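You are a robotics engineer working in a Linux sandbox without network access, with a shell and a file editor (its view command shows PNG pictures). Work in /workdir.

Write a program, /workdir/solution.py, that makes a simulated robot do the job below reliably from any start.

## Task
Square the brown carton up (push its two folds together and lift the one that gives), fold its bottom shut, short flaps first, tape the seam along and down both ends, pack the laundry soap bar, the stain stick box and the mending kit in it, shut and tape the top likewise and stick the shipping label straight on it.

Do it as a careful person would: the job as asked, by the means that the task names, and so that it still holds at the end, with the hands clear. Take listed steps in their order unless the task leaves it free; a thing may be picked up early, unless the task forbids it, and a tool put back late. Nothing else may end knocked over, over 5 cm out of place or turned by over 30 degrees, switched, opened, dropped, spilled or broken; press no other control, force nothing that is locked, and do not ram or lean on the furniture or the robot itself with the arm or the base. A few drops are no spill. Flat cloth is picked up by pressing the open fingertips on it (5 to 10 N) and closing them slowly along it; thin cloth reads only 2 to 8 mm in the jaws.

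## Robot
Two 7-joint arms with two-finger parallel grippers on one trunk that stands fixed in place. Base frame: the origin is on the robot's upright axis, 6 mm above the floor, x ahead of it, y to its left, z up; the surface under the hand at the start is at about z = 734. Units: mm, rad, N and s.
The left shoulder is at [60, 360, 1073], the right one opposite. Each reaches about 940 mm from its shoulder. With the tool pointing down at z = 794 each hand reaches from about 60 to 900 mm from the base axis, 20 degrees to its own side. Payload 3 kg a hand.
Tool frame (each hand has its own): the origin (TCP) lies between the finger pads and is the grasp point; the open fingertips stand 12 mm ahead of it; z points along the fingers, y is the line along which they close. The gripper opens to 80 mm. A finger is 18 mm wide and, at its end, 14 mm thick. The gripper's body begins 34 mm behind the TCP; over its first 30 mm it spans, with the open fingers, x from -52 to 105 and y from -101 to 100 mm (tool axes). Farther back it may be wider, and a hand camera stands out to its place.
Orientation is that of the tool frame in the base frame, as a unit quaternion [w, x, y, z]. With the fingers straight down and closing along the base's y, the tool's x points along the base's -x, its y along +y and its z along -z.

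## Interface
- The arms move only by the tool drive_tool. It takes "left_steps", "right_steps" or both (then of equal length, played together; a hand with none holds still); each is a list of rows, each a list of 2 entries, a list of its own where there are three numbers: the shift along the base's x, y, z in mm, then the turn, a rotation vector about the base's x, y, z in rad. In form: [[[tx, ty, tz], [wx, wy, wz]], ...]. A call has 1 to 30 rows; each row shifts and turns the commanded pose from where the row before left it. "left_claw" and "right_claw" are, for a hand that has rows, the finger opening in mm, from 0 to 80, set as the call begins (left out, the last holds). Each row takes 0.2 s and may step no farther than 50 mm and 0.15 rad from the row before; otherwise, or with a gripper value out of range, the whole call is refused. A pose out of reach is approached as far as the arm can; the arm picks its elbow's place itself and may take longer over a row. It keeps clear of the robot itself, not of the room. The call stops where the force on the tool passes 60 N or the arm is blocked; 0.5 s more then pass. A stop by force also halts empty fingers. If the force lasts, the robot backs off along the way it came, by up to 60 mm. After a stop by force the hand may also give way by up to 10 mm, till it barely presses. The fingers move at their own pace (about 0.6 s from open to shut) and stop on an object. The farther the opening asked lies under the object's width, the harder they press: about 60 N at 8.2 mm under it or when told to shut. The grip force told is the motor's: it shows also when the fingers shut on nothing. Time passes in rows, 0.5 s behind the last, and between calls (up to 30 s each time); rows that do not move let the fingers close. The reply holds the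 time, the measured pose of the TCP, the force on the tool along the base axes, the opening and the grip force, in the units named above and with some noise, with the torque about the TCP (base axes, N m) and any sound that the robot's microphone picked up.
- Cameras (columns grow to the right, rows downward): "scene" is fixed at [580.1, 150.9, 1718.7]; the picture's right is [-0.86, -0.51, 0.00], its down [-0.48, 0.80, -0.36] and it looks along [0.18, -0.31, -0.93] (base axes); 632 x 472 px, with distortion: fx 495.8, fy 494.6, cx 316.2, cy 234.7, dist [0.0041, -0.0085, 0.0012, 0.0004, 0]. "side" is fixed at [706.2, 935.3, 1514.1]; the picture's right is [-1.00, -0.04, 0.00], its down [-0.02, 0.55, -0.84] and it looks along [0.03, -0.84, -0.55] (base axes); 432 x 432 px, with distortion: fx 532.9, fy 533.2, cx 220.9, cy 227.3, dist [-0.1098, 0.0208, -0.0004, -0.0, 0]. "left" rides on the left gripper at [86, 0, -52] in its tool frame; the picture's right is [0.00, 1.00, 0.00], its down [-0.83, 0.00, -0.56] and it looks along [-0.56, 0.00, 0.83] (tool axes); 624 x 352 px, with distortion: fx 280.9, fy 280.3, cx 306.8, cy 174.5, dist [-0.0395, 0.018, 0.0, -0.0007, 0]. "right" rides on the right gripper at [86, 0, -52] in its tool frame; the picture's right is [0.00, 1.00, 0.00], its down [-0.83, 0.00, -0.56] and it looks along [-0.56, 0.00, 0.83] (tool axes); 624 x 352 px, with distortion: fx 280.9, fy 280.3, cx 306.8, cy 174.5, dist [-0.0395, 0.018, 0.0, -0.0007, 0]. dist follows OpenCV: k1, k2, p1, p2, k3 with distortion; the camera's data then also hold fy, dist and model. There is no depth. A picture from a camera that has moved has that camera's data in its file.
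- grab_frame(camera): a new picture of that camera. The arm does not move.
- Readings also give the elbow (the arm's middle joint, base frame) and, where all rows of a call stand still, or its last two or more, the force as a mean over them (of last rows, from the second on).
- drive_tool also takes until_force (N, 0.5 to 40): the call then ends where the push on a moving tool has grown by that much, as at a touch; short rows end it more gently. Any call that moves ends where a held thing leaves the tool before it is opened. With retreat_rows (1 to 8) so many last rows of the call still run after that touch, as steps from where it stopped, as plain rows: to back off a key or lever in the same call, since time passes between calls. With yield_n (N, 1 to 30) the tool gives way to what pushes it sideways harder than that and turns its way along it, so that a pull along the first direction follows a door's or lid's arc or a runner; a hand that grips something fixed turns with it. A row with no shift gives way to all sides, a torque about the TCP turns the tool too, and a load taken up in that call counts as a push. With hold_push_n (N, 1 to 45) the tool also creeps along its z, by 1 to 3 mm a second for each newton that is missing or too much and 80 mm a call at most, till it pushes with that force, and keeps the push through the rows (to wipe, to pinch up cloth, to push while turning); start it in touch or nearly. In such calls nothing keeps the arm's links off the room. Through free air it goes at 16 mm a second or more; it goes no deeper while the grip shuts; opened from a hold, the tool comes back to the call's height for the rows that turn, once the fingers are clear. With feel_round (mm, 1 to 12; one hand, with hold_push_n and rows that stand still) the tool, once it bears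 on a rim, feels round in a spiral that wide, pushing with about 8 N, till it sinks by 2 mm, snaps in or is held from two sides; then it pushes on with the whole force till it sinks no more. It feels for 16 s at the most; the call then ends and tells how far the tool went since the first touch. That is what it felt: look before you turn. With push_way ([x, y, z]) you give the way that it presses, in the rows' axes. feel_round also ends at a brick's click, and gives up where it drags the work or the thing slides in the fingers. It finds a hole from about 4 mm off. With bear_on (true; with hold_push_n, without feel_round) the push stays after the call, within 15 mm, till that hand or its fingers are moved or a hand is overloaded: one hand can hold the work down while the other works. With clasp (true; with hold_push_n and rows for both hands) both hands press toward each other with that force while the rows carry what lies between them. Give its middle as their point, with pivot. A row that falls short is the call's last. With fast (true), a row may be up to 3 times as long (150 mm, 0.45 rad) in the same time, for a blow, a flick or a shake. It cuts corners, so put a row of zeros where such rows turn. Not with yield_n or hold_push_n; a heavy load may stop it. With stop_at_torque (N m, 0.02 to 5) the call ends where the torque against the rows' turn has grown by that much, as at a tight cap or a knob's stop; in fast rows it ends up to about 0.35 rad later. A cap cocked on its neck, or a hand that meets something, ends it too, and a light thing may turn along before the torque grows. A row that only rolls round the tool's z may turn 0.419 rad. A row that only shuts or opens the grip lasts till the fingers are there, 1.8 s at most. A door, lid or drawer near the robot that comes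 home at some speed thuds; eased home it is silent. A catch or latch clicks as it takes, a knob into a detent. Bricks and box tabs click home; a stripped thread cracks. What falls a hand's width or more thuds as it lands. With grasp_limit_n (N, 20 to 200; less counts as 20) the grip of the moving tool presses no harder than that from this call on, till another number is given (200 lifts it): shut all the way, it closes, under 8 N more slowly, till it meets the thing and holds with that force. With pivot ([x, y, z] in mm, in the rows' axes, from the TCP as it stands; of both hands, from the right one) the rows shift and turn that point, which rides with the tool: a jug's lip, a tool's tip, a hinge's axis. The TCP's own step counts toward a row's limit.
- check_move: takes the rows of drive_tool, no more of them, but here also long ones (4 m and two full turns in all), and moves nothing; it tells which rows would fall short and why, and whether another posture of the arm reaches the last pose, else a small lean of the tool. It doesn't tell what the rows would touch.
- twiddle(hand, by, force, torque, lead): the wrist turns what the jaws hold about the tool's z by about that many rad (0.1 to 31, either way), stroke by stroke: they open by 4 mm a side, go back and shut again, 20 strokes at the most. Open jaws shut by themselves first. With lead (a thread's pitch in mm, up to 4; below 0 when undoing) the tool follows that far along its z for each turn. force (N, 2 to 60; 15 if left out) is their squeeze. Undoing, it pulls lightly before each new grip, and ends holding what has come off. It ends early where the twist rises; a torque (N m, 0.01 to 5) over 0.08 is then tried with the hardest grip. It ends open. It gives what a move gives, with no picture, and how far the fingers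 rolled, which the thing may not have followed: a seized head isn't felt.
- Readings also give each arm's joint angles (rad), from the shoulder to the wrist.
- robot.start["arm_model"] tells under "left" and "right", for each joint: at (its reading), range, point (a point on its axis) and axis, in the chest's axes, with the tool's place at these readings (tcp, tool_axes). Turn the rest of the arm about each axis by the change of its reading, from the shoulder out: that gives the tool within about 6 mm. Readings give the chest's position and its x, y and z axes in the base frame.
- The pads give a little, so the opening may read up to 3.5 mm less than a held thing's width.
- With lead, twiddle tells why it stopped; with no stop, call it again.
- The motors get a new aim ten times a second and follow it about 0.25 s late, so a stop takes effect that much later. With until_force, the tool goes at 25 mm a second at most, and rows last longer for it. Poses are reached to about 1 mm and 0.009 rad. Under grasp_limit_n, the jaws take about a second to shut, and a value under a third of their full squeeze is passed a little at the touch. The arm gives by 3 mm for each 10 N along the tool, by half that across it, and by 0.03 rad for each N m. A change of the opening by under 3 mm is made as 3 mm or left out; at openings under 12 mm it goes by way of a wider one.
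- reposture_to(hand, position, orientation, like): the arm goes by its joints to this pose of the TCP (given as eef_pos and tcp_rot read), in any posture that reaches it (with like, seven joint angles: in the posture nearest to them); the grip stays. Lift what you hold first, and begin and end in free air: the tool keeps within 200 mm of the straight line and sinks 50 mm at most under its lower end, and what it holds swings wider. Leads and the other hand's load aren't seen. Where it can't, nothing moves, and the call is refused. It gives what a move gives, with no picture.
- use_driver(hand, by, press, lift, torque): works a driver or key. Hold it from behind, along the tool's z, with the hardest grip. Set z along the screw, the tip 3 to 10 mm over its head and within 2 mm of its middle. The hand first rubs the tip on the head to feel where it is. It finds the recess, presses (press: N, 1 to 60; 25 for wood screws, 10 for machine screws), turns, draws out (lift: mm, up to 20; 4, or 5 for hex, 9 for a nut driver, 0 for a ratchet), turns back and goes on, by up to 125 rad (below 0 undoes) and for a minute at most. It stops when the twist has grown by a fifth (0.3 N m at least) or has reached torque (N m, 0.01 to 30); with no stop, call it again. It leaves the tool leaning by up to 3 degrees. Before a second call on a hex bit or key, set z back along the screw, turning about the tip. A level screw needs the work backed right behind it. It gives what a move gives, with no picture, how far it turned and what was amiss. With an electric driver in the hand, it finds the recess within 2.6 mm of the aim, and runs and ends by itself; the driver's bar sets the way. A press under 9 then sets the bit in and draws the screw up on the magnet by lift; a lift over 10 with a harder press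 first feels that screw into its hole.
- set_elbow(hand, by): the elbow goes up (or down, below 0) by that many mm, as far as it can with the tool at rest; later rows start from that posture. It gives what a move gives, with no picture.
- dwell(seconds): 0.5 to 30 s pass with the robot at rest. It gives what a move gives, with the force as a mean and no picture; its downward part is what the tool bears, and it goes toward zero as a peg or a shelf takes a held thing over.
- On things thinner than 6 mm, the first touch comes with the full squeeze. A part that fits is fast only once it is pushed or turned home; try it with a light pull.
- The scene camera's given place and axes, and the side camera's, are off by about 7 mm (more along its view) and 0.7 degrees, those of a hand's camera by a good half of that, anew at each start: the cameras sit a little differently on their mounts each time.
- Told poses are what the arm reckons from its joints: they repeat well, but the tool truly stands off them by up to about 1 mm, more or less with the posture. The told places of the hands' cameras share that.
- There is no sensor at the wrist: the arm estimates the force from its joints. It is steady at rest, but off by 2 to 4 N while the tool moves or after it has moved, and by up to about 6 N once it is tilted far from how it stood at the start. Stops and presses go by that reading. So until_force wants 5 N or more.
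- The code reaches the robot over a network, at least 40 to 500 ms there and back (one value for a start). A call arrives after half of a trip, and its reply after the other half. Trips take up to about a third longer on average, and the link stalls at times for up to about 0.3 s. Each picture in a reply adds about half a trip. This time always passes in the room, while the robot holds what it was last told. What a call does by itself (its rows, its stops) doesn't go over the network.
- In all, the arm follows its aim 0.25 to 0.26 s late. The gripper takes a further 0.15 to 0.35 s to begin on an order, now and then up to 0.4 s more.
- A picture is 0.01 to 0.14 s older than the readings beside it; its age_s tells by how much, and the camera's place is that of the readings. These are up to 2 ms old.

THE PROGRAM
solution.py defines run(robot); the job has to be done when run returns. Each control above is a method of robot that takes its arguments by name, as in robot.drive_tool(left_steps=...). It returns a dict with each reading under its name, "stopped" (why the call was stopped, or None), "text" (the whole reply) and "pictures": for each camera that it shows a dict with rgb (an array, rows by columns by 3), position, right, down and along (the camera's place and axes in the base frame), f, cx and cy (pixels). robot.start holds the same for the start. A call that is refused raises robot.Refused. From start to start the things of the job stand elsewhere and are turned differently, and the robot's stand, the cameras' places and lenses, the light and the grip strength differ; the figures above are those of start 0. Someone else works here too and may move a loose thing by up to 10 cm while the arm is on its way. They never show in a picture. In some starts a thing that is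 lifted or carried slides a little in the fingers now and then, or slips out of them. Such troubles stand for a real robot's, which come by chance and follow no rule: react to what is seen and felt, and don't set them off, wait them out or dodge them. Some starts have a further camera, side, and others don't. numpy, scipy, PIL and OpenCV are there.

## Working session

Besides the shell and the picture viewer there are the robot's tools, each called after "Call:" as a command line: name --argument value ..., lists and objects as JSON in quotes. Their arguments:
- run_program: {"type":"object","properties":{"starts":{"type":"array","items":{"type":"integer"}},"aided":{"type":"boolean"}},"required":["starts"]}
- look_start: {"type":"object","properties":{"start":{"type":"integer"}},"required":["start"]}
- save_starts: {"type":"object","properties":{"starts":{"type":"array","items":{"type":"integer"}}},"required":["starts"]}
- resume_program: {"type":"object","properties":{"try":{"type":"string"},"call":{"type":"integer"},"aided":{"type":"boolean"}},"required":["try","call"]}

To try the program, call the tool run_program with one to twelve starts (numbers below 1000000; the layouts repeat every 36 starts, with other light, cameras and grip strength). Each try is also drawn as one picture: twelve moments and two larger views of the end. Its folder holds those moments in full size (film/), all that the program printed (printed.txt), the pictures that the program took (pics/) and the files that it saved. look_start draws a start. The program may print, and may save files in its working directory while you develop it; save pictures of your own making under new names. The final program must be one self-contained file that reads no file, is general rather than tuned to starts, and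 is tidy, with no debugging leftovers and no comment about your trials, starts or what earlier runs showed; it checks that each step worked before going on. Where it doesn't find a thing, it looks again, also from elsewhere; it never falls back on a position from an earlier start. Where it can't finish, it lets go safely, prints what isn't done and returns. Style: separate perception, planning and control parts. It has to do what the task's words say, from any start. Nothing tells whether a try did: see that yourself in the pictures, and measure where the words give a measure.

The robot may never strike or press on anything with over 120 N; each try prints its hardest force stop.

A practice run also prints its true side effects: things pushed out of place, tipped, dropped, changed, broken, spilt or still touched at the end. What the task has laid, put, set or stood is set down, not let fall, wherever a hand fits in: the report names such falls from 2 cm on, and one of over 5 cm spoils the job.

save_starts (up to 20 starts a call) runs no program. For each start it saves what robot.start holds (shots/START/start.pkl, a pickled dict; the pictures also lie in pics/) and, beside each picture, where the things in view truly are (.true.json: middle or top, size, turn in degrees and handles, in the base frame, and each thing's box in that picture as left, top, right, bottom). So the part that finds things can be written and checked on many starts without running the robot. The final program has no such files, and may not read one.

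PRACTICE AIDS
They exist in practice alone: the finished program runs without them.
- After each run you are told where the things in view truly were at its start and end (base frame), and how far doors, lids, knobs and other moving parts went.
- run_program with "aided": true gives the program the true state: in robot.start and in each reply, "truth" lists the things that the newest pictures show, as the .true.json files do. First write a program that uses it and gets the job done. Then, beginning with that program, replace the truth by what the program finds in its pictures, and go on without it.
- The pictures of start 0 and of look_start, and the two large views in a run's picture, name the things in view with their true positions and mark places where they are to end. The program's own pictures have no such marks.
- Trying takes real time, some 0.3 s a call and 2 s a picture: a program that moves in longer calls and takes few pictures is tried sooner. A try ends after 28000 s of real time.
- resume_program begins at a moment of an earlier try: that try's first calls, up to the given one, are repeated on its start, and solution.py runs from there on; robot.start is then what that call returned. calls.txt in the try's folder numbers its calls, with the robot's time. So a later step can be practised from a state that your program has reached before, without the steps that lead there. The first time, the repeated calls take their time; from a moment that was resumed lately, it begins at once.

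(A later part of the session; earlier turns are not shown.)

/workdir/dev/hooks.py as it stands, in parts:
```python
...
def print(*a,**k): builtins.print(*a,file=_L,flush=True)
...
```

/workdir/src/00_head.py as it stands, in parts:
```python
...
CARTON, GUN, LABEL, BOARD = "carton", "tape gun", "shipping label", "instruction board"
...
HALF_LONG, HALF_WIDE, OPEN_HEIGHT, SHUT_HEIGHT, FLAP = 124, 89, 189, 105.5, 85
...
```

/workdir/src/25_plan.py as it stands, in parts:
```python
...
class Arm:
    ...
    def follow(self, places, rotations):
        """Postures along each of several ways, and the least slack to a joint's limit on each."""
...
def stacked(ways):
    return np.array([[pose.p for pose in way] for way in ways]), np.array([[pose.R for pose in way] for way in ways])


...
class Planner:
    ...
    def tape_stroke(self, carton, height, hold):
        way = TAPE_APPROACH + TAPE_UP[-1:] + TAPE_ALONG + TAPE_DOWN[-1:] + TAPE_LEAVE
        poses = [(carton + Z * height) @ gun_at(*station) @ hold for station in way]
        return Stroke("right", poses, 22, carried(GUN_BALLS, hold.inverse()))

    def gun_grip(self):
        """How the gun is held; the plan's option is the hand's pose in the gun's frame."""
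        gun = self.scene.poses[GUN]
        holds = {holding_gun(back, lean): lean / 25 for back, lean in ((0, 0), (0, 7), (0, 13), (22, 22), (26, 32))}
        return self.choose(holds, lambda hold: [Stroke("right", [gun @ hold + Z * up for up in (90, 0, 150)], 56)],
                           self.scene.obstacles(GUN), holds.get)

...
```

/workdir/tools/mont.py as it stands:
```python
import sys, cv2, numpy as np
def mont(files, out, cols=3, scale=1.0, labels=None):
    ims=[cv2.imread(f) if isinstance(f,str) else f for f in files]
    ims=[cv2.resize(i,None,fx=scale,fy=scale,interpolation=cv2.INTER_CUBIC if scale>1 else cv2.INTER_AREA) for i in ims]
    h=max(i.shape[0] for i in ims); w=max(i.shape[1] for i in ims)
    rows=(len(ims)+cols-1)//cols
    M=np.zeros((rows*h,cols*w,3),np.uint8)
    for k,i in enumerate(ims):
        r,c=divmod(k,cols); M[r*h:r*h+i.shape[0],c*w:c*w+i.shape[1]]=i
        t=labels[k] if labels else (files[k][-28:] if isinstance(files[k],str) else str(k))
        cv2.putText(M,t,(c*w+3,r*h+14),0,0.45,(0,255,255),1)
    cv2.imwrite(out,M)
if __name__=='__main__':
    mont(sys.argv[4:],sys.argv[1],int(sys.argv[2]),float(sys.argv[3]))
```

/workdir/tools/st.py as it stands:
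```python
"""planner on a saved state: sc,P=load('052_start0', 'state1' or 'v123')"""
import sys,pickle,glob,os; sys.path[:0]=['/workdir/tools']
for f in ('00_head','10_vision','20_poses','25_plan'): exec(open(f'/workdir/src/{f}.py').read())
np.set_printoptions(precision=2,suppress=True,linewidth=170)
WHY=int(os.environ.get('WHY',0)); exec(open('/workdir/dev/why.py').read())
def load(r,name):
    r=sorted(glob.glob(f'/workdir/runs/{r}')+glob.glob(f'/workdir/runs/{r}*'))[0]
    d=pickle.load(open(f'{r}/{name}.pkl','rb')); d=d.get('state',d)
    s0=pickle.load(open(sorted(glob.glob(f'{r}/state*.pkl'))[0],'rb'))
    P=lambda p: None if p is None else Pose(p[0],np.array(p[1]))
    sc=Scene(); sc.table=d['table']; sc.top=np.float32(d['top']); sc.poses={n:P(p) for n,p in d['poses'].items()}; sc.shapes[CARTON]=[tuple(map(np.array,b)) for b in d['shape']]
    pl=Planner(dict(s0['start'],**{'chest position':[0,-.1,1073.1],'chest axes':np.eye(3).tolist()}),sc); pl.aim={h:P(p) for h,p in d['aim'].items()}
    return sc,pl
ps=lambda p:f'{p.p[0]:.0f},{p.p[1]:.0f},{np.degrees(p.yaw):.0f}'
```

```bash
cd /workdir && cat > /tmp/a.py <<'E'
from st import *
import numpy as np
sc,P=load('060_start3','state5')
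import st
S=st.S if hasattr(st,'S') else None
print([k for k in dir(st) if not k.startswith('_')][:20])
a=P.arms['right']; print(a.low,a.high)
print(sc.poses[CARTON].p, np.degrees(sc.poses[CARTON].yaw), sc.poses[GUN].p, np.degrees(sc.poses[GUN].yaw))
hold=P.gun_grip().option
print(hold.p,hold.R)
s=P.tape_stroke(sc.poses[CARTON],OPEN_HEIGHT,hold)
post,sl=a.follow(*stacked([s.poses]))
np.set_printoptions(precision=2,suppress=True,linewidth=150)
for p,q in zip(s.poses,post[0]): print(p.p.round(),q)
print(sl)
E
./py /tmp/a.py; grep -n "146" runs/060_start3/calls.txt | cut -c1-300 | head -3; cat dev/hooks.py | head -150
```

```text
['Arm', 'BOARD', 'Box', 'CAMERA', 'CARTON', 'DOWN', 'EVIDENCE', 'FEEDER_HEIGHT', 'FEEDER_PARTS', 'FINGERTIP', 'FLAP', 'Failure', 'Fit', 'GOODS', 'GUN', 'GUN_BALLS', 'GUN_GRASP', 'GUN_HUB', 'GUN_PARTS', 'GUN_ROLLER']
[-2.86 -1.73 -2.86  0.1  -2.86 -0.58 -3.65] [2.86 1.73 2.86 3.04 2.86 3.12 2.08]
[ 707.24 -128.26  731.67] -9.957107281995699 [ 894.68 -541.39  731.67] 38.52220531948821
[-62. -18.  29.] [[-0.93  0.    0.37]
 [ 0.    1.    0.  ]
 [-0.37  0.   -0.93]]
[ 803. -348. 1184.] [-0.17  0.63 -0.11  1.15  1.24  1.59  1.34]
[ 869. -258. 1164.] [-0.08  0.94 -0.05  0.71  1.23  1.49  1.52]
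[ 887. -160. 1154.] [0.02 1.12 0.07 0.44 1.12 1.37 1.66]
[ 884. -159. 1079.] [0.02 1.02 0.05 0.76 1.18 1.28 1.45]
[ 736. -133. 1125.] [0.06 0.3  0.11 1.8  1.46 0.96 0.69]
[ 583. -106. 1104.] [ 0.13 -0.09  0.16  2.35  1.82  0.85  0.17]
[ 485.  -89. 1104.] [ 0.23 -0.36  0.19  2.61  1.95  0.79  0.15]
[ 433.  -80. 1014.] [ 0.3  -0.28  0.2   2.8   2.36  0.91 -0.54]
[ 451.  -83. 1065.] [ 0.32 -0.36  0.15  2.71  2.05  0.78  0.06]
[ 511.  -94. 1163.] [ 0.28 -0.35  0.07  2.47  1.58  0.85  0.78]
[ 476. -291. 1172.] [ 0.03 -0.53 -0.25  2.58  1.19  1.24  0.78]
[0.09]
146:146 452.1 s drive_tool


# ======== DEV ONLY ========
import re, builtins, pickle, sys, time, traceback, base64, zlib
np.set_printoptions(legacy="1.25",precision=2, suppress=True, linewidth=170)
_L=open('log.txt','w')
def print(*a,**k): builtins.print(*a,file=_L,flush=True)
def fm(v,n=0): return ','.join(f'{x:.{n}f}' for x in v)
def ps(p): return 'None' if p is None else f'{p.p[0]:.1f},{p.p[1]:.1f},{np.degrees(p.yaw):.1f}'
def _where():
    f=sys._getframe(2); names=[]
    while f and f.f_code.co_name!='run':
        if f.f_code.co_name not in ('move','go','shift','<lambda>','<listcomp>','call','wrapped'): names.append(f.f_code.co_name)
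        f=f.f_back
    return '<'.join(names[:2])
def _truth(T):
    o=[]; a={}
    for t in T:
        n=t['name']
        if 'now' in t and n.startswith('brown'): a[''.join(w[0] for w in n.split()[2:4])]=t['now']
        elif not n.startswith('brown carton '): o.append(f"{n.split()[:2][-1][:5]}:{fm(t['centre'])}/{t['yaw']:.0f}"+(f"/t{t['tilt']:.0f}" if t.get('tilt',0)>2 else ''))
    return ' '.join(o)+' '+' '.join(f'{k}={a[k]:.0f}' for k in sorted(a,key=lambda k:k[1:]+k[0]) if abs(a[k])>1.5)
class Spy:
    def __init__(s,robot,n): s.r=robot; s.n=n; s.start=robot.start; s.Refused=robot.Refused; s.job=None; s.t=0
    def __getattr__(s,name):
        def call(**k):
            w=_where()
            try: rep=getattr(s.r,name)(**k)
            except s.Refused as e: s.n+=1; print(f'[{s.n}] {w} {name} REFUSED',str(e)[:200]); raise
            s.n+=1
            if name=='grab_frame':
                p=rep['pictures'][k['camera']]; T=rep.get('truth') or []; T=T.get('things',T) if isinstance(T,dict) else T
                cv2.imwrite(f'v{s.n:03d}.png',p['rgb'][:,:,::-1]); h=k['camera']
                pickle.dump(dict({a:b for a,b in p.items() if a!='rgb'},truth=T,hand=h,where=w,gap=s.job.arms.gap(h) if h in HANDS else 0,state=_state(s.job)),open(f'v{s.n:03d}.pkl','wb'))
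                print(f'[{s.n}] {w} PIC {h}',_truth(T)); return rep
            hs=[h for h in HANDS if h+'_steps' in k or k.get('hand')==h] or HANDS; s.t=rep['time']
            extra=[l for l in rep['text'].split('\n') if l and not l.startswith(('left_','right_','time','chest','stops so','hardest')) and 'joints allow' not in l]
            print(f"[{s.n}] {rep['time']:.0f}s {w}",name[:6] if name!='drive_tool' else '',*[f"|{h[0]} {fm(rep[h+'_eef_pos'])} F{fm(rep[h+'_force'])} g{rep[h+'_finger_gap']:.1f}"+(f"/{rep[h+'_grasp_force']:.1f}" if rep[h+'_grasp_force']>.4 else '')+(' q'+fm(rep[h+'_joint angles'],1)) for h in hs],*[e[:150] for e in extra])
            if globals().get('WATCH') and re.search(WATCH,w):
                T=s.r.grab_frame(camera='scene').get('truth') or []; s.n+=1; print('      T',_truth(T.get('things',T) if isinstance(T,dict) else T))
            return rep
        return call
def _state(job):
    P=lambda p: None if p is None else (p.p.tolist(),p.R.tolist())
    sc=job.scene
    return dict(table=float(sc.table),top=None if sc.top is None else sc.top.tolist(),poses={n:P(p) for n,p in sc.poses.items()},shape=[[list(map(float,v)) for v in b] for b in sc.shapes[CARTON]],
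                mounts={h:m.tolist() for h,m in job.eyes.mounts.items()},chroma={h:np.mean(m,0).tolist() for h,m in job.eyes.chromas.items() if m},aim={h:P(p) for h,p in job.arms.aim.items()},home=P(job.gun_home),packer=job.packer)
def _restore(job,d):
    P=lambda p: None if p is None else Pose(p[0],np.array(p[1]))
    sc=job.scene; sc.table=d['table']; sc.top=np.float32(d['top']); sc.poses={n:P(p) for n,p in d['poses'].items()}; sc.shapes[CARTON]=[tuple(map(np.array,b)) for b in d['shape']]
    for h in HANDS: job.eyes.mounts[h][:]=d['mounts'][h]; job.eyes.chromas[h]=[np.array(d['chroma'][h])]*3; job.arms.aim[h]=P(d['aim'][h])
    job.gun_home=P(d['home']); job.packer=d['packer']
def _show(x):
    if isinstance(x,Pose): return ps(x)
    if isinstance(x,Plan): return _show(x.option)
    if isinstance(x,(tuple,list)): return '('+' '.join(map(_show,x[:6]))+')'
    if isinstance(x,float): return f'{x:.2f}'
    return str(x)
def _trace(owner,name):
    f=owner[name] if isinstance(owner,dict) else getattr(owner,name)
    def wrapped(*a,**k):
        t=time.process_time(); r=f(*a,**k); t=time.process_time()-t
        print('    ',name,*[x for x in a if isinstance(x,str)],'->',_show(r),f'{t:.0f}s' if t>2 else ''); return r
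    owner.__setitem__(name,wrapped) if isinstance(owner,dict) else setattr(owner,name,wrapped)
for _n in TRACE:
    if _n in globals(): _trace(globals(),_n)
    else:
        for _c in (Planner,Job,Eyes):
            if hasattr(_c,_n): _trace(_c,_n)
def run(robot):
    spy=Spy(robot,RESUME['call'] if RESUME else 0)
    if RESUME: spy.start=dict(RESUME['start'],**robot.start)
    job=spy.job=Job(spy); steps=job.steps(); first=0; t0=time.time(); msg='ALL DONE'
    if RESUME: _restore(job,RESUME); first=RESUME['step']
    try:
        for k in range(first,min(len(steps),LAST+1)+1):
            pickle.dump(dict(_state(job),call=spy.n,step=k,start={'arm_model':spy.start['arm_model']}),open(f'state{k}.pkl','wb'))
            if k>=len(steps) or k>LAST: break
            print(f'=== STEP {k} {steps[k][0]} call {spy.n} real {time.time()-t0:.0f}s cpu {time.process_time():.0f}s'); steps[k][1]()
        if LAST>=len(steps)-1: job.withdraw()
    except Exception as e:
        msg=f'FAILED step {k} call {spy.n}: {type(e).__name__} {str(e)[:150]}'; print(msg); print(''.join(traceback.format_exc().splitlines(True)[-12:]))
        print('AIM',{h:(job.arms.aim[h].p,job.arms.joints(h)) for h in HANDS})
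    builtins.print(msg,f'sim {spy.t:.0f}s real {time.time()-t0:.0f}s')
_init=Failure.__init__
def _finit(self,*a): _init(self,*a); print('  !!',type(self).__name__,str(a[0])[:90] if a else '')
Failure.__init__=_finit
_cu=close_up
def close_up(name,pose,view,lifted):
    s,f=_cu(name,pose,view,lifted); d=pose.inverse()@s; print('     close_up',name[:5],'L' if lifted else '',fm(d.p),fm(np.degrees(rotvec(d.R))),f'{f:.2f}'); return s,f
_nic=new_in_carton
def new_in_carton(*a):
    g=_nic(*a); print('     new_in_carton',len(g)*4,(g[:,0].min(),g[:,0].max()) if len(g) else ''); return g
def dbg(job,cam='scene'):
    rep=job.arms.robot.grab_frame(camera=cam); T=rep.get('truth') or []; T=T.get('things',T) if isinstance(T,dict) else T
    print('      F',*[f"{h[0]} {fm(job.arms.pose(h).p-job.arms.aim[h].p,1)} F{fm(job.arms.force(h))}" for h in HANDS])
    return {t['name']:t for t in T}
```

```bash
cd /workdir && grep -E "^\[(11[0-9]|12[0-9]|13[0-1]|139)\]" runs/060_start3/log.txt | grep -v PIC | sed -E 's/F-?[0-9]+,-?[0-9]+,-?[0-9]+ //g' | cut -c1-200; grep -c reposture runs/060_*/log.txt; grep -h "REFUSED" runs/060_*/log.txt runs/055_*/log.txt | cut -d' ' -f2- | cut -c1-150 | sort | uniq -c
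```

```text
[110] 355s _cross<travel  |l 580,22,1134 g80.2 q0.2,0.1,0.3,1.8,-0.0,1.1,-0.3 |r 582,-278,1135 g80.2 q-0.0,-0.2,0.2,2.1,0.1,1.1,-0.8
[111] 356s travel<look  |l 581,22,1134 g80.2 q0.2,0.1,0.3,1.8,-0.0,1.1,-0.3 |r 582,-278,1135 g80.2 q-0.0,-0.2,0.2,2.1,0.1,1.1,-0.8
[112] 358s travel<look  |l 582,21,1136 g80.2 q0.2,0.1,0.3,1.8,0.0,1.1,-0.3 |r 582,-278,1135 g80.2 q-0.0,-0.2,0.2,2.1,0.1,1.1,-0.8
[115] 364s _cross<travel  |l 621,-114,1027 g80.2 q0.5,0.5,0.2,1.5,-0.3,1.0,0.7 |r 381,-599,1156 g80.2 q-0.4,-0.5,-0.2,2.4,-0.1,1.3,-0.6
[116] 366s travel<hold_flaps_shut  |l 621,-114,1027 g80.2 q0.5,0.5,0.2,1.5,-0.3,1.0,0.7 |r 380,-600,1156 g80.2 q-0.4,-0.5,-0.2,2.4,-0.1,1.3,-0.6
[117] 368s hold_flaps_shut<tape  |l 621,-114,947 g79.4 q0.5,0.6,0.2,1.6,-0.3,0.8,0.7
[118] 371s hold_flaps_shut<tape  |l 621,-115,933 g78.7 q0.6,0.6,0.2,1.6,-0.3,0.8,0.7
[119] 376s _cross<travel  |r 857,-594,850 g55.9 q-0.4,1.2,0.1,0.9,0.3,0.9,-1.2
[120] 378s travel<take_gun  |r 857,-595,850 g55.9 q-0.4,1.2,0.1,0.9,0.3,0.9,-1.2
[122] 381s take_gun<tape  |r 858,-595,760 g55.9 q-0.4,1.6,0.3,0.4,0.1,1.0,-1.2
[123] 383s jaws<take_gun  |r 858,-596,760 g22.0/38.2 q-0.4,1.6,0.3,0.4,0.1,1.0,-1.2
[125] 387s take_gun<tape  |r 860,-596,850 g22.0/38.3 q-0.5,1.2,0.3,0.8,0.1,1.0,-1.1
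[126] 394s _cross<travel  |r 804,-348,1182 g22.0/38.1 q-0.5,0.7,0.4,1.2,1.0,1.4,1.4
[127] 396s travel<run_tape  |r 804,-348,1182 g22.0/38.4 q-0.5,0.7,0.4,1.2,1.0,1.5,1.4
[128] 398s travel<run_tape  |r 803,-348,1184 g22.0/38.1 q-0.5,0.6,0.4,1.2,1.0,1.4,1.4
[130] 403s roll<run_tape  |r 884,-158,1079 g22.0/37.8 q-0.3,1.2,1.0,0.8,0.3,1.1,1.6
[131] 404s roll<run_tape  |r 884,-158,1079 g22.0/38.0 q-0.3,1.2,1.0,0.8,0.3,1.1,1.6
[139] 425s roll<run_tape  |r 734,-132,1130 g22.0/37.8 q-0.9,0.8,1.4,1.9,0.6,0.4,1.0 heard: rip
runs/060_start0/log.txt:0
runs/060_start3/log.txt:1
runs/060_start4/log.txt:6
runs/060_start5/log.txt:5
runs/060_start6/log.txt:4
runs/060_start7/log.txt:5
runs/060_start8/log.txt:3
runs/060_start9/log.txt:0
      1 _reposture<_cross reposture_to REFUSED it found no way there; nothing moved
```

```bash
cd /workdir && for r in runs/055_* runs/060_*; do echo $r $(grep -A1 -E "run_tape<tape +\|l" $r/log.txt | grep "roll<" | sed -E 's/.*\|r ([-0-9,]+) .* (q[-0-9.,]+).*/\1 \2/'); done; ./lg 060_start8 "STEP 7" | head -40 | cut -c1-200
```

```text
runs/055_start0 478,-98,1094 q-0.1,-0.2,0.3,2.6,1.9,1.4,-0.0 480,-101,1093 q0.0,-0.2,0.1,2.6,1.9,1.4,-0.1 483,-105,1093 q-0.4,-0.2,0.6,2.6,1.9,1.5,-0.0
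runs/055_start1 493,-48,1108 q0.3,-0.1,0.1,2.5,2.0,1.2,-0.0 439,-3,1025 q-0.0,0.0,0.4,2.5,1.9,1.3,-0.2
runs/055_start2 359,-321,1090 q-0.8,-0.2,0.3,2.6,1.0,2.1,-0.2
runs/055_start3
runs/060_start0
runs/060_start3 486,-90,1107 q-1.3,1.2,1.9,2.7,0.6,-0.3,0.8
runs/060_start4 383,-317,1107 q-0.7,-0.3,0.2,2.7,1.2,2.0,-0.1 421,-289,1024 q-0.6,0.0,0.2,2.6,1.2,1.8,-0.2
runs/060_start5 387,-271,1102 q-0.4,-0.2,0.0,2.6,1.1,1.9,-0.1 386,-270,1019 q-0.7,-0.0,0.3,2.6,1.1,1.8,-0.3
runs/060_start6 479,-35,1101 q0.0,-0.2,0.4,2.5,2.0,1.3,-0.1 482,-60,1017 q-0.2,0.1,0.5,2.6,2.0,1.3,-0.3
runs/060_start7 375,-288,1089 q-0.7,-0.2,0.3,2.6,1.1,2.0,-0.1
runs/060_start8 356,-337,1099 q-0.7,-0.2,0.1,2.6,1.0,2.1,-0.2
runs/060_start9
=== STEP 7 pack the goods call 208 real 549s cpu 38s
[209] 623s _cross |r 585,-296,991 F0,-1,0
[210] 624s travel |r 585,-296,991 F1,0,0
[211] snap<look PIC right carto:483,-294,792/90/t90 bb=90 fb=90 rb=90 bw=89 lw=91 rw=91
     good_grip right stain stick box -> (0 20 20) 
     good_grip right laundry soap bar -> (0 20 20) 
[212] 633s _cross |l 386,405,1074 F1,-1,-0 g79.6 |r 489,108,1002 F1,0,2
[213] 634s _cross |l 380,462,1071 F2,-1,0 g79.6 |r 479,149,1002 F0,0,2
[214] 636s _reposture<_cross repost |r 477,148,1002 F1,1,1
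[215] 639s travel |l 380,462,1071 F3,-1,1 g79.6 |r 478,149,877 F2,-0,2
[216] 640s travel |l 381,460,1069 F3,0,1 g79.6 |r 478,149,877 F2,-0,2
[217] snap<pack_good PIC right carto:483,-294,792/90/t90 rb=90 rw=91
     track stain stick box -> 503.3,192.1,60.0 
     track laundry soap bar -> 609.2,75.4,171.5 
     track mending kit -> 597.8,182.7,90.8 
     good_grip right stain stick box -> (0 20 20) 
     good_grip right laundry soap bar -> (0 20 20) 
[218] 643s _cross |l 380,460,1069 F3,0,1 g79.6 |r 479,150,877 F2,-2,2
[219] 644s travel |l 380,460,1069 F3,0,1 g79.6 |r 479,150,877 F2,-1,2
[220] snap<pack_good PIC right carto:483,-294,792/90/t90 rb=90 rw=91
     track stain stick box -> 503.3,192.1,60.3 
     track laundry soap bar -> 609.1,75.4,171.5 
     track mending kit -> 597.7,182.5,91.1 
[221] 648s straddle |r 496,180,794 F1,-0,-0 g56.0
[222] 650s straddle |r 496,180,770 F2,-0,3 g56.0
[223] snap<between_fingers PIC right carto:483,-294,792/90/t90 rb=90 rw=91
     close_up stain  -52,1,8 0,0,1 0.35
[224] 653s take_good |r 496,180,815 F1,0,-1 g56.0
     good_grip right stain stick box -> (0 20 20) 
     good_grip right laundry soap bar -> (0 20 20) 
[225] 656s _cross |l 380,460,1069 F1,0,1 g79.6 |r 480,150,876 F0,0,0
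[226] 658s travel |l 380,460,1069 F1,0,0 g79.6 |r 480,150,877 F0,1,-0
[227] snap<pack_good PIC right carto:483,-294,792/90/t90 rb=90 rw=91
     track stain stick box -> 503.0,192.2,60.2 
     track laundry soap bar -> 609.0,75.5,171.4 
     track mending kit -> 597.5,182.6,91.0 
[228] 661s straddle |r 496,179,794 F2,-2,1 g56.0
[229] 663s straddle |r 496,180,770 F1,1,2 g56.0
[230] snap<between_fingers PIC right carto:483,-294,792/90/t90 rb=90 rw=91
     close_up stain  -52,1,8 0,0,0 0.35
```

```bash
cd /workdir && grep -n "^def \|^class \|^    def " src/10_vision.py | cut -c1-140; sed -n '/^def close_up/,/^def [a-z_]*(/p' src/10_vision.py; grep -h close_up runs/060_start[4-7]/log.txt | awk '{print $2,$3,$4,$5,$6}' | uniq -c | head -70 | paste - - | cut -c1-150
```

```text
25:def table_chroma(rgb):
33:class View:
36:    def __init__(self, picture, mount, gap, chroma):
49:    def _beside_fingers(self, gap):
57:    def _classify(self):
69:    def evidence(self, stuff):
80:    def camera(self):
83:    def _to_pixels(self, points):
91:    def project(self, points):
95:    def on_level(self, pixel, z):
102:    def at(self, image, points):
105:    def blobs(self, colour, z, most=3):
113:def sample(image, pixels):
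119:def coverage(parts, views):
136:def search(model, guesses, steps, views):
138:    def score(values):
141:    def climb(values):
155:def silhouette(parts, view):
183:def find_edges(view, spots, normals, stuffs, reach):
201:def fit(model, values, spreads, views, reaches=(9, 5, 3)):
224:def placed(parts, values, table):
229:def good_parts(name):
234:def flat_carton_parts():
235:    def panel(half, left, right):
243:def tube_parts(angle):
251:def standing_parts(height, skew, long_flaps=(), short_flaps=()):
268:def locate(parts, guesses, views, table, step=8., least=.45):
270:    def model(values):
283:def guesses_at(points, anchor, yaws):
288:def find_flat_carton(views, table):
294:def find_good(name, views, table):
300:def find_gun(views, table):
305:def find_label(views, table):
311:def ground_map(views, colour, points):
317:def ground_grid(table):
321:def find_table_top(views, table):
330:def find_board(views, table):
336:    def run(mask, first, last):
339:    def members(angle):
355:def find(name, views, table):
361:def in_sight(name, pose, views):
366:def track(name, pose, views):
372:def filled(parts, views):
377:def close_up(name, pose, view, lifted):
379:    def moved(values):
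382:    def model(values):
390:def held_label(root, views):
392:    def model(values):
400:def laid_label(views, carton):
406:def calibrate(views, mounts, carton, table, height_doubt):
408:    def model(values):
419:def fit_tube(views, pose):
421:    def model(values):
434:def fit_standing(views, pose, height, long_flaps, short_flaps):
436:    def model(values):
448:def short_flap_angle(views, pose, height, side):
450:    def contrast(angle, view, brightness):
461:def tape_cover(views, carton, height):
463:    def stands_out(view, grid, normal):
477:def new_in_carton(before, after, carton):
def close_up(name, pose, view, lifted):
    """The likeliest pose of a good between the fingers, near the expected one, and how well it is filled."""
    def moved(values):
        return pose @ Pose(values[:3], turn(values[3:]))

    def model(values):
        return [Part(part.stuff, moved(values)(part.corners)) for part in PARTS[name]]

    guesses = [(0, 0, -15 * np.sin(sag), 0, sag, 0) for sag in (0, .25, .5)[:3 if lifted else 1]]
    values = search(model, guesses, (3, 1, 2, 0, .08, 0) if lifted else (2, 2, 1, 0, 0, .04), [view])
    return moved(values), filled(model(values), [view])


def held_label(root, views):
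      1 stain -1,0,-1 0,0,0 0.92 	      1 stain -1,3,-2 0,0,-3 0.93 
      1 stain -1,2,-1 0,0,-1 0.93 	      1 stain -1,2,-2 0,0,-1 0.94 
      1 stain L -0,0,-2 0,0,0 0.77	      1 laund 0,0,-2 0,0,0 0.84 
      1 laund L 3,1,11 0,1,0 0.69	      1 mendi 1,0,-0 0,0,-1 0.94 
      1 mendi 0,0,-1 0,0,0 0.95 	      1 mendi L -3,1,-3 -0,14,0 0.89
      1 stain 0,0,0 0,0,-1 0.85 	      1 stain 0,0,-0 0,0,0 0.86 
      1 stain -2,0,1 0,0,1 0.83 	      2 stain -2,0,1 0,0,2 0.84 
      1 stain L -5,2,3 0,7,0 0.84	      1 laund 0,0,-1 0,0,0 0.53 
      1 laund L 1,-2,9 -0,10,0 0.47	      1 mendi 0,0,1 0,0,-1 0.95 
      1 mendi 0,0,2 0,0,-1 0.95 	      1 mendi L 0,2,4 -0,3,0 0.88
      1 stain -2,-0,-3 0,0,1 0.88 	      1 stain -2,-0,-2 0,0,-1 0.88 
      1 stain -2,-0,-3 0,0,-1 0.89 	      1 stain -2,-0,-3 0,0,-1 0.90 
      1 stain L -7,0,-6 0,11,0 0.90	      1 laund -2,-0,-4 0,0,-1 0.90 
      1 laund L 8,-7,13 0,0,0 0.63	      1 mendi -0,0,-2 0,0,0 0.88 
      1 mendi -1,-1,-2 0,0,1 0.89 	      1 mendi -1,-1,-2 0,0,1 0.90 
      1 mendi -0,-2,-2 0,0,1 0.87 	      1 mendi -1,-1,-2 0,0,1 0.89 
      1 mendi -0,0,-2 0,0,0 0.87 	      1 mendi -0,-0,-2 0,0,1 0.87 
      1 mendi -0,-0,-2 0,0,0 0.86 	      1 mendi -1,-1,-3 0,0,1 0.87 
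      1 mendi 0,-0,-2 0,0,0 0.84 	      1 mendi -0,-0,-2 0,0,1 0.87 
      2 mendi 0,0,-2 0,0,1 0.86 	      1 mendi -0,0,-2 0,0,0 0.87 
      1 mendi -1,0,-2 0,0,0 0.87 	      2 mendi -0,0,-2 0,0,0 0.85 
      3 mendi -1,0,-2 0,0,0 0.86 	      1 mendi -1,0,-3 0,0,1 0.90 
      1 mendi 0,-1,-2 0,0,0 0.87 	      1 mendi -1,-1,-3 0,0,0 0.89 
      1 mendi L -5,0,1 0,10,0 0.86	      1 stain -60,2,4 0,0,1 0.32 
      1 stain 0,0,0 0,0,1 0.90 	      1 stain 0,0,0 0,0,1 0.91 
      1 stain 0,0,-0 0,0,1 0.92 	      1 stain 0,0,-1 0,0,1 0.92 
      1 stain 0,0,-0 0,0,1 0.93 	      2 stain 0,0,0 0,0,1 0.90 
      1 stain 0,0,0 0,0,1 0.89 	      2 stain 0,0,0 0,0,1 0.91 
      1 stain 0,0,-0 0,0,1 0.92 	      4 stain 0,0,0 0,0,1 0.92 
      1 stain -0,0,0 0,0,1 0.91 	      1 stain -0,0,0 0,0,1 0.90 
      1 stain -0,0,0 0,0,2 0.91 	      1 stain 0,0,1 0,0,2 0.89 
      1 stain 0,1,1 0,0,0 0.90 	      1 stain 0,0,0 0,0,1 0.91 
      2 stain 0,0,0 0,0,1 0.92 	      1 stain -0,0,0 0,0,1 0.93 
      1 stain 0,0,0 0,0,1 0.91 	      1 stain 0,0,0 0,0,1 0.90 
      1 stain 0,0,0 0,0,1 0.89 	      1 stain 0,0,0 0,0,1 0.91 
```

```bash
cd /workdir && ./lg 060_start7 "STEP 7" | grep -v -E "track|good_grip|_cross|travel" | sed -E 's/ F-?[0-9]+,-?[0-9]+,/ F/' | head -64 | cut -c1-110
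```

```text
=== STEP 7 pack the goods call 309 real 683s cpu 41s
[312] snap<look PIC right carto:640,-338,786/-90/t90 bb=90 fb=90 rb=90 bw=91 lw=89 rw=89
[315] snap<pack_good PIC right carto:640,-338,786/-90/t90 bb=90 fb=90 lb=90 bw=91 lw=89
[316] 735s straddle |r 541,75,789 F1 g56.0
[317] 737s straddle |r 541,76,765 F0 g56.0
[318] snap<between_fingers PIC right carto:640,-338,786/-90/t90 bb=90 fb=90 lb=90 bw=91 lw=89
     close_up stain  -60,2,4 0,0,1 0.32
[319] 739s take_good |r 541,76,810 F-1 g56.0
[322] snap<pack_good PIC right carto:640,-338,786/-90/t90 bb=90 fb=90 lb=90 bw=91 lw=89
     find stain stick box -> 620.9,78.9,177.2 
[325] snap<pack_good PIC right carto:640,-338,786/-90/t90 bb=90 fb=90 lb=90 bw=91 lw=89
[326] 754s straddle |r 603,81,789 F2 g56.0
[327] 756s straddle |r 602,81,765 F2 g56.0
[328] snap<between_fingers PIC right carto:640,-338,786/-90/t90 bb=90 fb=90 lb=90 bw=91 lw=89
     close_up stain  0,0,0 0,0,1 0.90
[329] 757s jaws |r 602,81,765 F1 g38.1
[330] 759s jaws |r 602,81,765 F1 g56.0
[331] 760s jaws |r 602,81,765 F1 g37.0
[332] 762s jaws |r 602,81,765 F1 g56.0
[333] 764s jaws |r 602,81,765 F2 g36.1
[334] 765s jaws |r 602,81,765 F2 g56.0
[335] 766s holds_lightly |r 603,81,829 F-1 g56.0
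[336] 768s jaws |r 603,81,829 F-0 g76.2
[337] 770s jaws |r 603,81,829 F-0 g13.7
[338] 772s jaws |r 603,81,829 F-0 g55.7
[339] 773s jaws |r 603,81,829 F-0 g75.6
[340] 775s jaws |r 603,81,829 F-0 g14.3
[341] 776s jaws |r 603,81,829 F-0 g56.3
[342] 778s straddle |r 603,81,788 F2 g56.3
[343] 780s straddle |r 603,81,764 F3 g56.3
[344] snap<between_fingers PIC right carto:640,-338,786/-90/t90 bb=90 fb=90 lb=90 bw=91 lw=89
     close_up stain  0,0,0 0,0,1 0.91
[345] 782s jaws |r 603,81,764 F3 g35.8/1.2
[346] 783s jaws |r 603,81,764 F3 g55.7
[347] 785s holds_lightly |r 602,81,829 F0 g55.7
[348] 786s jaws |r 602,81,829 F0 g75.6
[349] 788s jaws |r 602,81,829 F1 g14.3
[350] 790s jaws |r 602,81,829 F1 g56.3
[351] 791s straddle |r 603,80,787 F2 g56.3
[352] 793s straddle |r 602,81,764 F1 g56.3
[353] snap<between_fingers PIC right carto:640,-338,786/-90/t90 bb=90 fb=90 lb=90 bw=91 lw=89
     close_up stain  0,0,-0 0,0,1 0.92
```

```bash
cd /workdir && for s in 7 6 5 4; do echo "== $s"; ./lg 060_start$s "STEP 7" "STEP 8" | grep -E "g[0-9.]+/[0-9]" | sed -E 's/^\[([0-9]+)\] [0-9]+s ([a-z_]+) .* g([0-9.]+\/[0-9.]+).*/\1:\2:\3/; s/:jaws//; s/:holds/H/; s/:take_good/T/; s/:_cross/X/; s/:travel/V/; s/:stow/S/' | tr '\n' ' ' | cut -c1-1500; echo; done; grep -h "take_gun" runs/060_start*/log.txt | grep -o "g22.[0-9]/[0-9.]*" | uniq | tr '\n' ' '
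```

```text
== 7
345:35.8/1.2 

== 6
242:36.3/0.5 266:35.9/1.5 

== 5
198:36.2/0.7 228:36.2/2.8 229H:35.8/1.6 

== 4
239:36.3/0.9 

g22.0/60.5 g22.0/59.7 g22.0/38.2 g22.0/38.3 g22.0/53.1 g22.0/52.8 g22.0/53.1 g22.1/53.0 g22.0/52.8 g22.0/53.3 g22.0/53.1 g22.1/24.6 g22.1/24.2 g22.1/23.9 g22.1/23.7 g22.1/24.0 g22.1/24.1 g22.0/63.5 g22.0/62.8 
```

```bash
cd /workdir && ./py tools/mont.py /tmp/m.png 2 1 runs/060_start8/v217.png runs/060_start8/v223.png runs/060_start7/v328.png $(ls runs/060_start7/v*.png | sort -V | tail -1)
```

```text
(no output)
```

View /tmp/m.png

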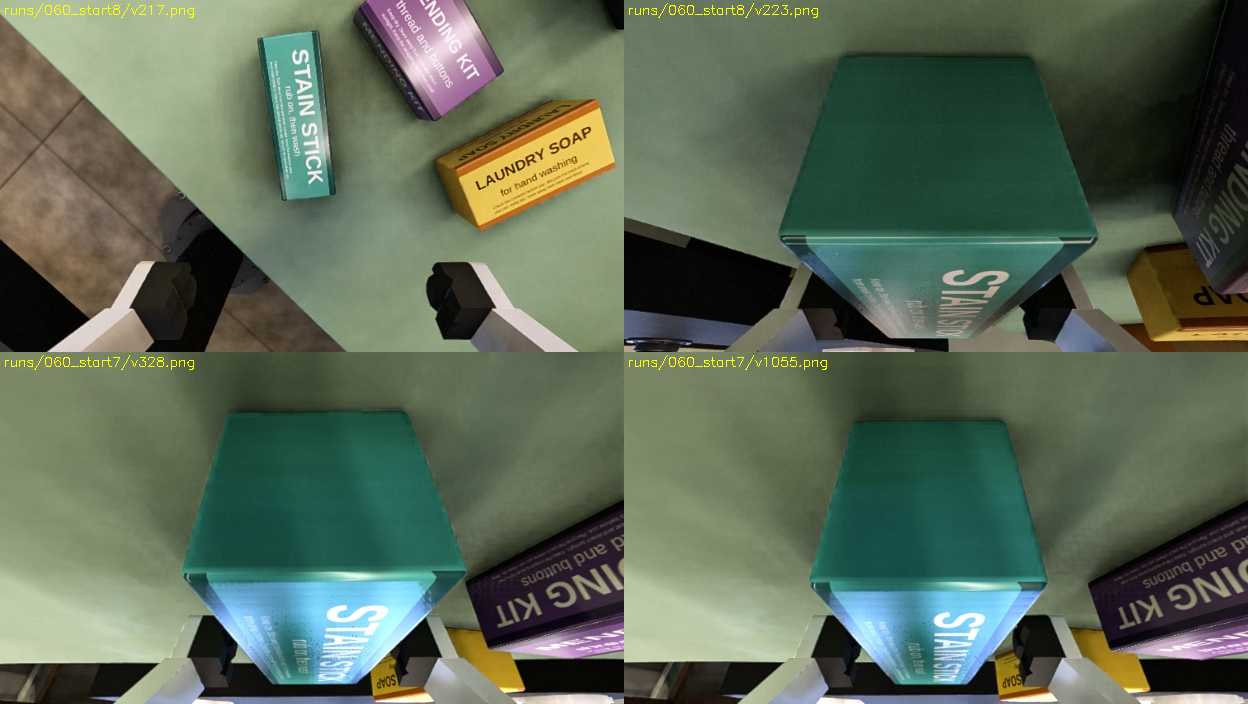

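```bash
cd /workdir && cat > jw <<'E'
#!/bin/bash
sed -n '/STEP 7/,/STEP 8/p' runs/$1/log.txt | grep -E "g[0-9.]+/[0-9]|jaws<holds " | sed -E 's/^\[([0-9]+)\] [0-9]+s ([a-z_<]+) .* g([0-9.]+(\/[0-9.]+)?) .*/\1:\2:\3/; s/:jaws<felt_width/f/; s/:jaws<holds//; s/:holds<[a-z_]*/H/; s/:take_good<[a-z_]*/T/; s/:_cross<[a-z_]*/X/; s/:travel<[a-z_]*/V/; s/:stow<[a-z_]*/S/' | grep -v -E "^[0-9]+:(5[5-9]|4[78]|6[0-9]|7[0-9])\.[0-9]$" | tr '\n' ' ' | cut -c1-${2:-900}; echo
E
chmod +x jw; for s in 7 6 5 4; do echo "== $s"; ./jw 060_start$s; done; ./jw 055_start2; ./jw 055_start1
```

```text
== 7
345:35.8/1.2 354:35.8/1.1 375:35.8/1.0 387:35.8 416:35.8/1.1 446:35.8/1.3 470:35.8/1.0 485:35.8/0.8 513:35.8/1.4 525:35.8/1.2 534:35.8/1.4 546:35.8/0.7 569:35.8/1.1 593:35.8/1.1 623:35.8/1.3 632:35.8/1.1 669:35.8/1.5 678:35.8/0.6 690:35.8/1.1 699:35.8/0.9 728:35.8/1.1 737:35.8/1.0 746:35.8/0.9 761:35.8/1.2 786:35.8/0.9 795:35.8/1.0 813:35.8/0.9 831:35.8/0.7 863:35.8/0.7 872:35.8 884:35.8/0.8 920:35.8 986:35.3 992:35.3 

== 6
242f:36.3/0.5 266:35.9/1.5 287:35.9/1.3 299:35.9/1.8 300H:35.9/2.3 301T:35.9/2.0 302X:35.9/1.8 303V:35.9/2.1 305S:35.9/2.1 306S:35.9/1.2 335:49.9/18.1 336H:49.9/17.7 337T:49.9/18.2 338X:49.9/18.5 339V:49.9/17.7 341S:49.9/18.1 342S:49.9/18.2 380:51.9 386:51.9 392:51.9 398:52.3 417:52.3 423:52.3 429:52.3 435:52.3 455:51.9 461:51.9 467:51.9 473:52.3 492:51.9 498:51.9 504:51.9 510:52.3 524f:52.3/0.5 557:51.9/1.9 558H:51.9/1.0 559H:51.9/1.2 568:51.9/1.9 569H:51.9/1.3 570T:51.9/1.2 571X:51.9/1.6 572:_reposture<_cross:51.9/1.6 573V:51.9/0.8 575S:51.9/0.8 576S:51.9/1.1 

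== 5
198f:36.2/0.7 228:36.2/2.8 229H:35.8/1.6 262:36.0/1.4 286:36.0/1.4 298:36.0/2.3 299H:35.8/2.5 300T:35.8/2.5 301X:35.8/2.4 302:_reposture<_cross:35.8/1.8 303V:35.8/2.9 305S:35.8/2.5 306S:35.8/2.4 319:49.9/16.5 320H:49.9/16.6 321T:49.9/16.4 322X:49.9/16.5 323V:49.9/16.3 325S:49.9/16.9 326S:49.9/16.6 368:52.0/4.6 369H:52.0/4.5 370T:52.0/4.0 371X:52.0/4.8 372:_reposture<_cross:52.0/4.3 373V:52.0/4.3 375S:52.0/3.9 376S:51.8/4.1 

== 4
239f:36.3/0.9 275:36.1 284:36.1/1.1 296:35.9/1.6 297H:36.1/1.8 298T:36.1/1.5 299X:36.1/1.7 300V:36.1/1.7 302S:36.1/1.3 303S:35.9/1.1 385:49.9/16.8 386H:49.9/16.1 387T:49.9/16.2 388X:49.9/16.4 389X:49.9/16.6 390V:49.9/16.2 392S:49.9/16.3 393S:49.9/16.7 406:jaws<gather:13.4/1.3 425:jaws<gather:35.0/53.2 426:gather<pack:34.1/53.1 493f:52.1/0.5 502:51.9/2.8 503H:51.9/2.6 504T:51.9/3.1 505X:51.7/1.7 506:_reposture<_cross:51.7/1.4 507V:51.7/2.0 509S:51.7/2.0 510S:51.7/2.3 

275:35.6/3.3 276H:35.6/2.7 277T:35.6/3.1 278X:35.6/3.1 279V:35.6/3.1 281S:35.6/3.3 282S:35.6/3.5 294:50.2/26.1 295H:50.0/24.7 296T:50.0/24.3 297X:50.0/24.5 298X:50.0/24.4 299V:50.0/24.9 301S:50.0/24.6 302S:49.8/23.9 314:press<drag:14.2/0.5 348:51.8/2.1 349H:51.6/2.0 350T:51.6/2.1 351X:51.8/2.0 352V:51.6/2.5 354S:51.6/2.2 355S:51.6/2.2 

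224:49.9/22.9 225H:49.9/23.3 226T:49.9/23.4 227X:49.9/22.7 228V:49.9/22.9 230S:49.9/22.6 231S:49.9/23.0 257:35.9/3.6 258H:35.9/3.4 259T:35.9/3.3 260X:35.9/3.3 261V:35.9/3.9 263S:35.9/3.3 264S:35.9/3.2 323:51.8/3.8 324H:51.8/3.3 325T:51.8/3.6 326X:51.8/3.7 327V:51.8/3.4 329S:51.8/3.3 330S:52.0/4.1 
```

```bash
cd /workdir && sed -n '/^\[884\]/,/^\[921\]/p' runs/060_start7/log.txt | grep -v -E "open_in_step|good_grip|laundry|mending" | sed -E 's/ q[-0-9.,]+//g; s/carto:.*stick:/stick:/' | cut -c1-170; ./jw 060_start7 3000 | cut -c450-
```

```text
[884] 1630s jaws<holds  |r 604,84,764 F-1,-3,3 g35.8/0.8
[885] 1632s jaws<holds  |r 604,84,764 F-2,-2,2 g55.7
[886] 1633s holds_lightly<take_good  |r 604,83,829 F-1,-2,1 g55.7
[917] 1687s straddle<holds_lightly  |r 605,84,787 F-2,-2,2 g56.0
[918] 1689s straddle<holds_lightly  |r 605,83,763 F-1,-2,2 g56.0
[919] snap<between_fingers PIC right stick:621,82,752/176 kit:616,-24,748/-24 label:791,-1,809/-83 feede:817,2,771/-83 bb=90 fb=90 lb=90 bw=91 lw=89
     close_up stain  0,0,0 0,0,1 0.93
[920] 1691s jaws<holds  |r 605,84,764 F-2,-3,2 g35.8 heard: crack
[921] 1693s jaws<holds  |r 605,84,764 F-1,-3,2 g55.7
```

```bash
cd /workdir && sed -n '/STEP 7/,/STEP 8/p' runs/060_start4/log.txt | grep -E "stow|gather|look.*PIC|new_in|!!|drag|heard" | sed -E 's/ q[-0-9.,]+//g; s/ (label|feede|leafl):[^ ]*//g; s/ [a-z][a-z]=[-0-9]+//g; s/<[a-z_]+ +/ /' | cut -c1-150 | grep -v -E "press|drag " | head -50; grep -E "snap<look" runs/060_start4/log.txt | awk '{print $1}' | tr '\n' ' '
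```

```text
[212] snap PIC right carto:685,-314,799/-90/t90 soap:577,-14,763/161 stick:554,94,764/159 kit:661,114,760/-93
[221] snap PIC left carto:685,-314,799/-90/t90 soap:577,-14,763/161 stick:554,94,764/159 kit:661,114,760/-93
[224] snap PIC left carto:685,-314,799/-90/t90 soap:577,-14,763/161 stick:554,94,764/159 kit:661,114,760/-93
[227] snap PIC left carto:685,-314,799/-90/t90 soap:577,-14,763/161 stick:554,94,764/159 kit:661,114,760/-93
[302] 747s stow |r 552,-337,834 F1,-1,-1 g36.1/1.3
[303] 751s stow |r 552,-337,788 F1,0,0 g35.9/1.1
[304] 753s jaws |r 552,-337,788 F1,1,0 g42.9
[305] 757s stow |r 551,-331,994 F-0,0,-2 g42.9
[308] snap PIC right carto:684,-314,799/-90/t90 soap:577,-14,763/161 stick:565,-341,770/-179/t7 kit:661,114,760/-93
     new_in_carton 5408 (-42.0, 102.0)
     new_in_carton 5408 (-42.0, 102.0)
[310] 772s travel |r 562,-307,1011 F1,1,-1 g80.1
[311] 777s gather |r 557,-298,809 F0,0,-0 g80.1
[319] 789s jaws |r 557,-298,802 F-0,-1,0 g13.2
[320] 794s gather |r 562,-307,1012 F-0,-1,-2 g13.2
[323] snap PIC right carto:685,-305,799/-90/t90 soap:577,-14,763/161 stick:565,-327,770/-180/t6 kit:661,114,760/-93
     new_in_carton 7124 (-28.0, 114.0)
[325] 810s travel |r 561,-307,1011 F1,0,-2 g80.1
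[326] 815s gather |r 557,-298,809 F-0,1,-1 g80.1
[334] 827s jaws |r 558,-297,802 F-1,0,-1 g13.2
[335] 832s gather |r 562,-307,1011 F0,-1,-2 g13.2
[338] snap PIC right carto:685,-305,799/-90/t90 soap:577,-14,763/161 stick:566,-317,768/178 kit:661,114,760/-93
     new_in_carton 7180 (-18.0, 114.0)
[340] 848s travel |r 561,-307,1011 F-1,0,-1 g80.1
[341] 853s gather |r 557,-298,809 F0,-0,-0 g80.1
[355] 875s gather |r 562,-307,1010 F0,0,-2 g80.1
[358] snap PIC right carto:685,-305,799/-90/t90 soap:577,-14,763/161 stick:566,-317,768/178 kit:661,114,760/-93
     new_in_carton 7276 (-18.0, 114.0)
[360] 891s travel |r 562,-307,1011 F1,1,-0 g80.1
[361] 896s gather |r 557,-297,808 F-0,0,0 g80.1
[374] 917s gather |r 561,-307,1010 F2,1,-1 g80.1
[377] snap PIC right carto:685,-305,799/-90/t90 soap:577,-14,763/161 stick:566,-317,768/178 kit:661,114,760/-93
[392] 960s stow |r 552,-289,826 F0,-1,2 g49.9/16.3
[393] 961s stow |r 553,-290,825 F1,-0,-2 g49.9/16.7 stopped in row 3 (right hand): the force on the tool changed by as much as was asked; the commande
[394] 964s jaws |r 553,-289,826 F-0,-1,-1 g57.0
[395] 968s stow |r 549,-307,993 F-0,-0,-4 g57.0
[399] snap PIC right carto:685,-305,799/-90/t90 soap:578,-261,779/13/t90 stick:566,-317,768/178 kit:661,114,760/-93
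     new_in_carton 2376 (32.0, 68.0)
     new_in_carton 8652 (-18.0, 114.0)
[401] 984s travel |r 560,-306,1011 F-0,-0,-2 g79.9
[402] 985s travel |r 561,-308,1013 F-1,0,-1 g79.9
[403] 990s gather |r 558,-299,817 F-1,-2,12 g79.9
[406] 995s jaws |r 560,-297,817 F-0,1,18 g13.4/1.3
[407] 1000s gather |r 561,-308,1012 F0,1,-3 g13.2
[410] snap PIC right carto:683,-309,799/-90/t90 soap:580,-289,777/12/t84 stick:566,-332,770/-178/t6 kit:661,114,760/-93
     new_in_carton 8364 (-36.0, 110.0)
[412] 1016s travel |r 561,-308,1012 F-0,0,-1 g80.1
[413] 1021s gather |r 556,-299,811 F1,-0,0 g80.1
[425] 1038s jaws |r 557,-298,800 F0,0,5 g35.0/53.2
[426] 1042s gather |r 561,-309,1012 F0,-0,-5 g34.1/53.1
[22] [27] [41] [42] [61] [62] [72] [73] [83] [84] [95] [96] [108] [109] [121] [122] [166] [167] [174] [177] [197] [198] [208] [209] [212] [221] [224] [227] [308] [323] [338] [358] [377] [399] [410] [430] [447] [466] [482] [515] [526] [527] [538] [539] [549] [550] [592] [593] [598] [602] [608] 
```

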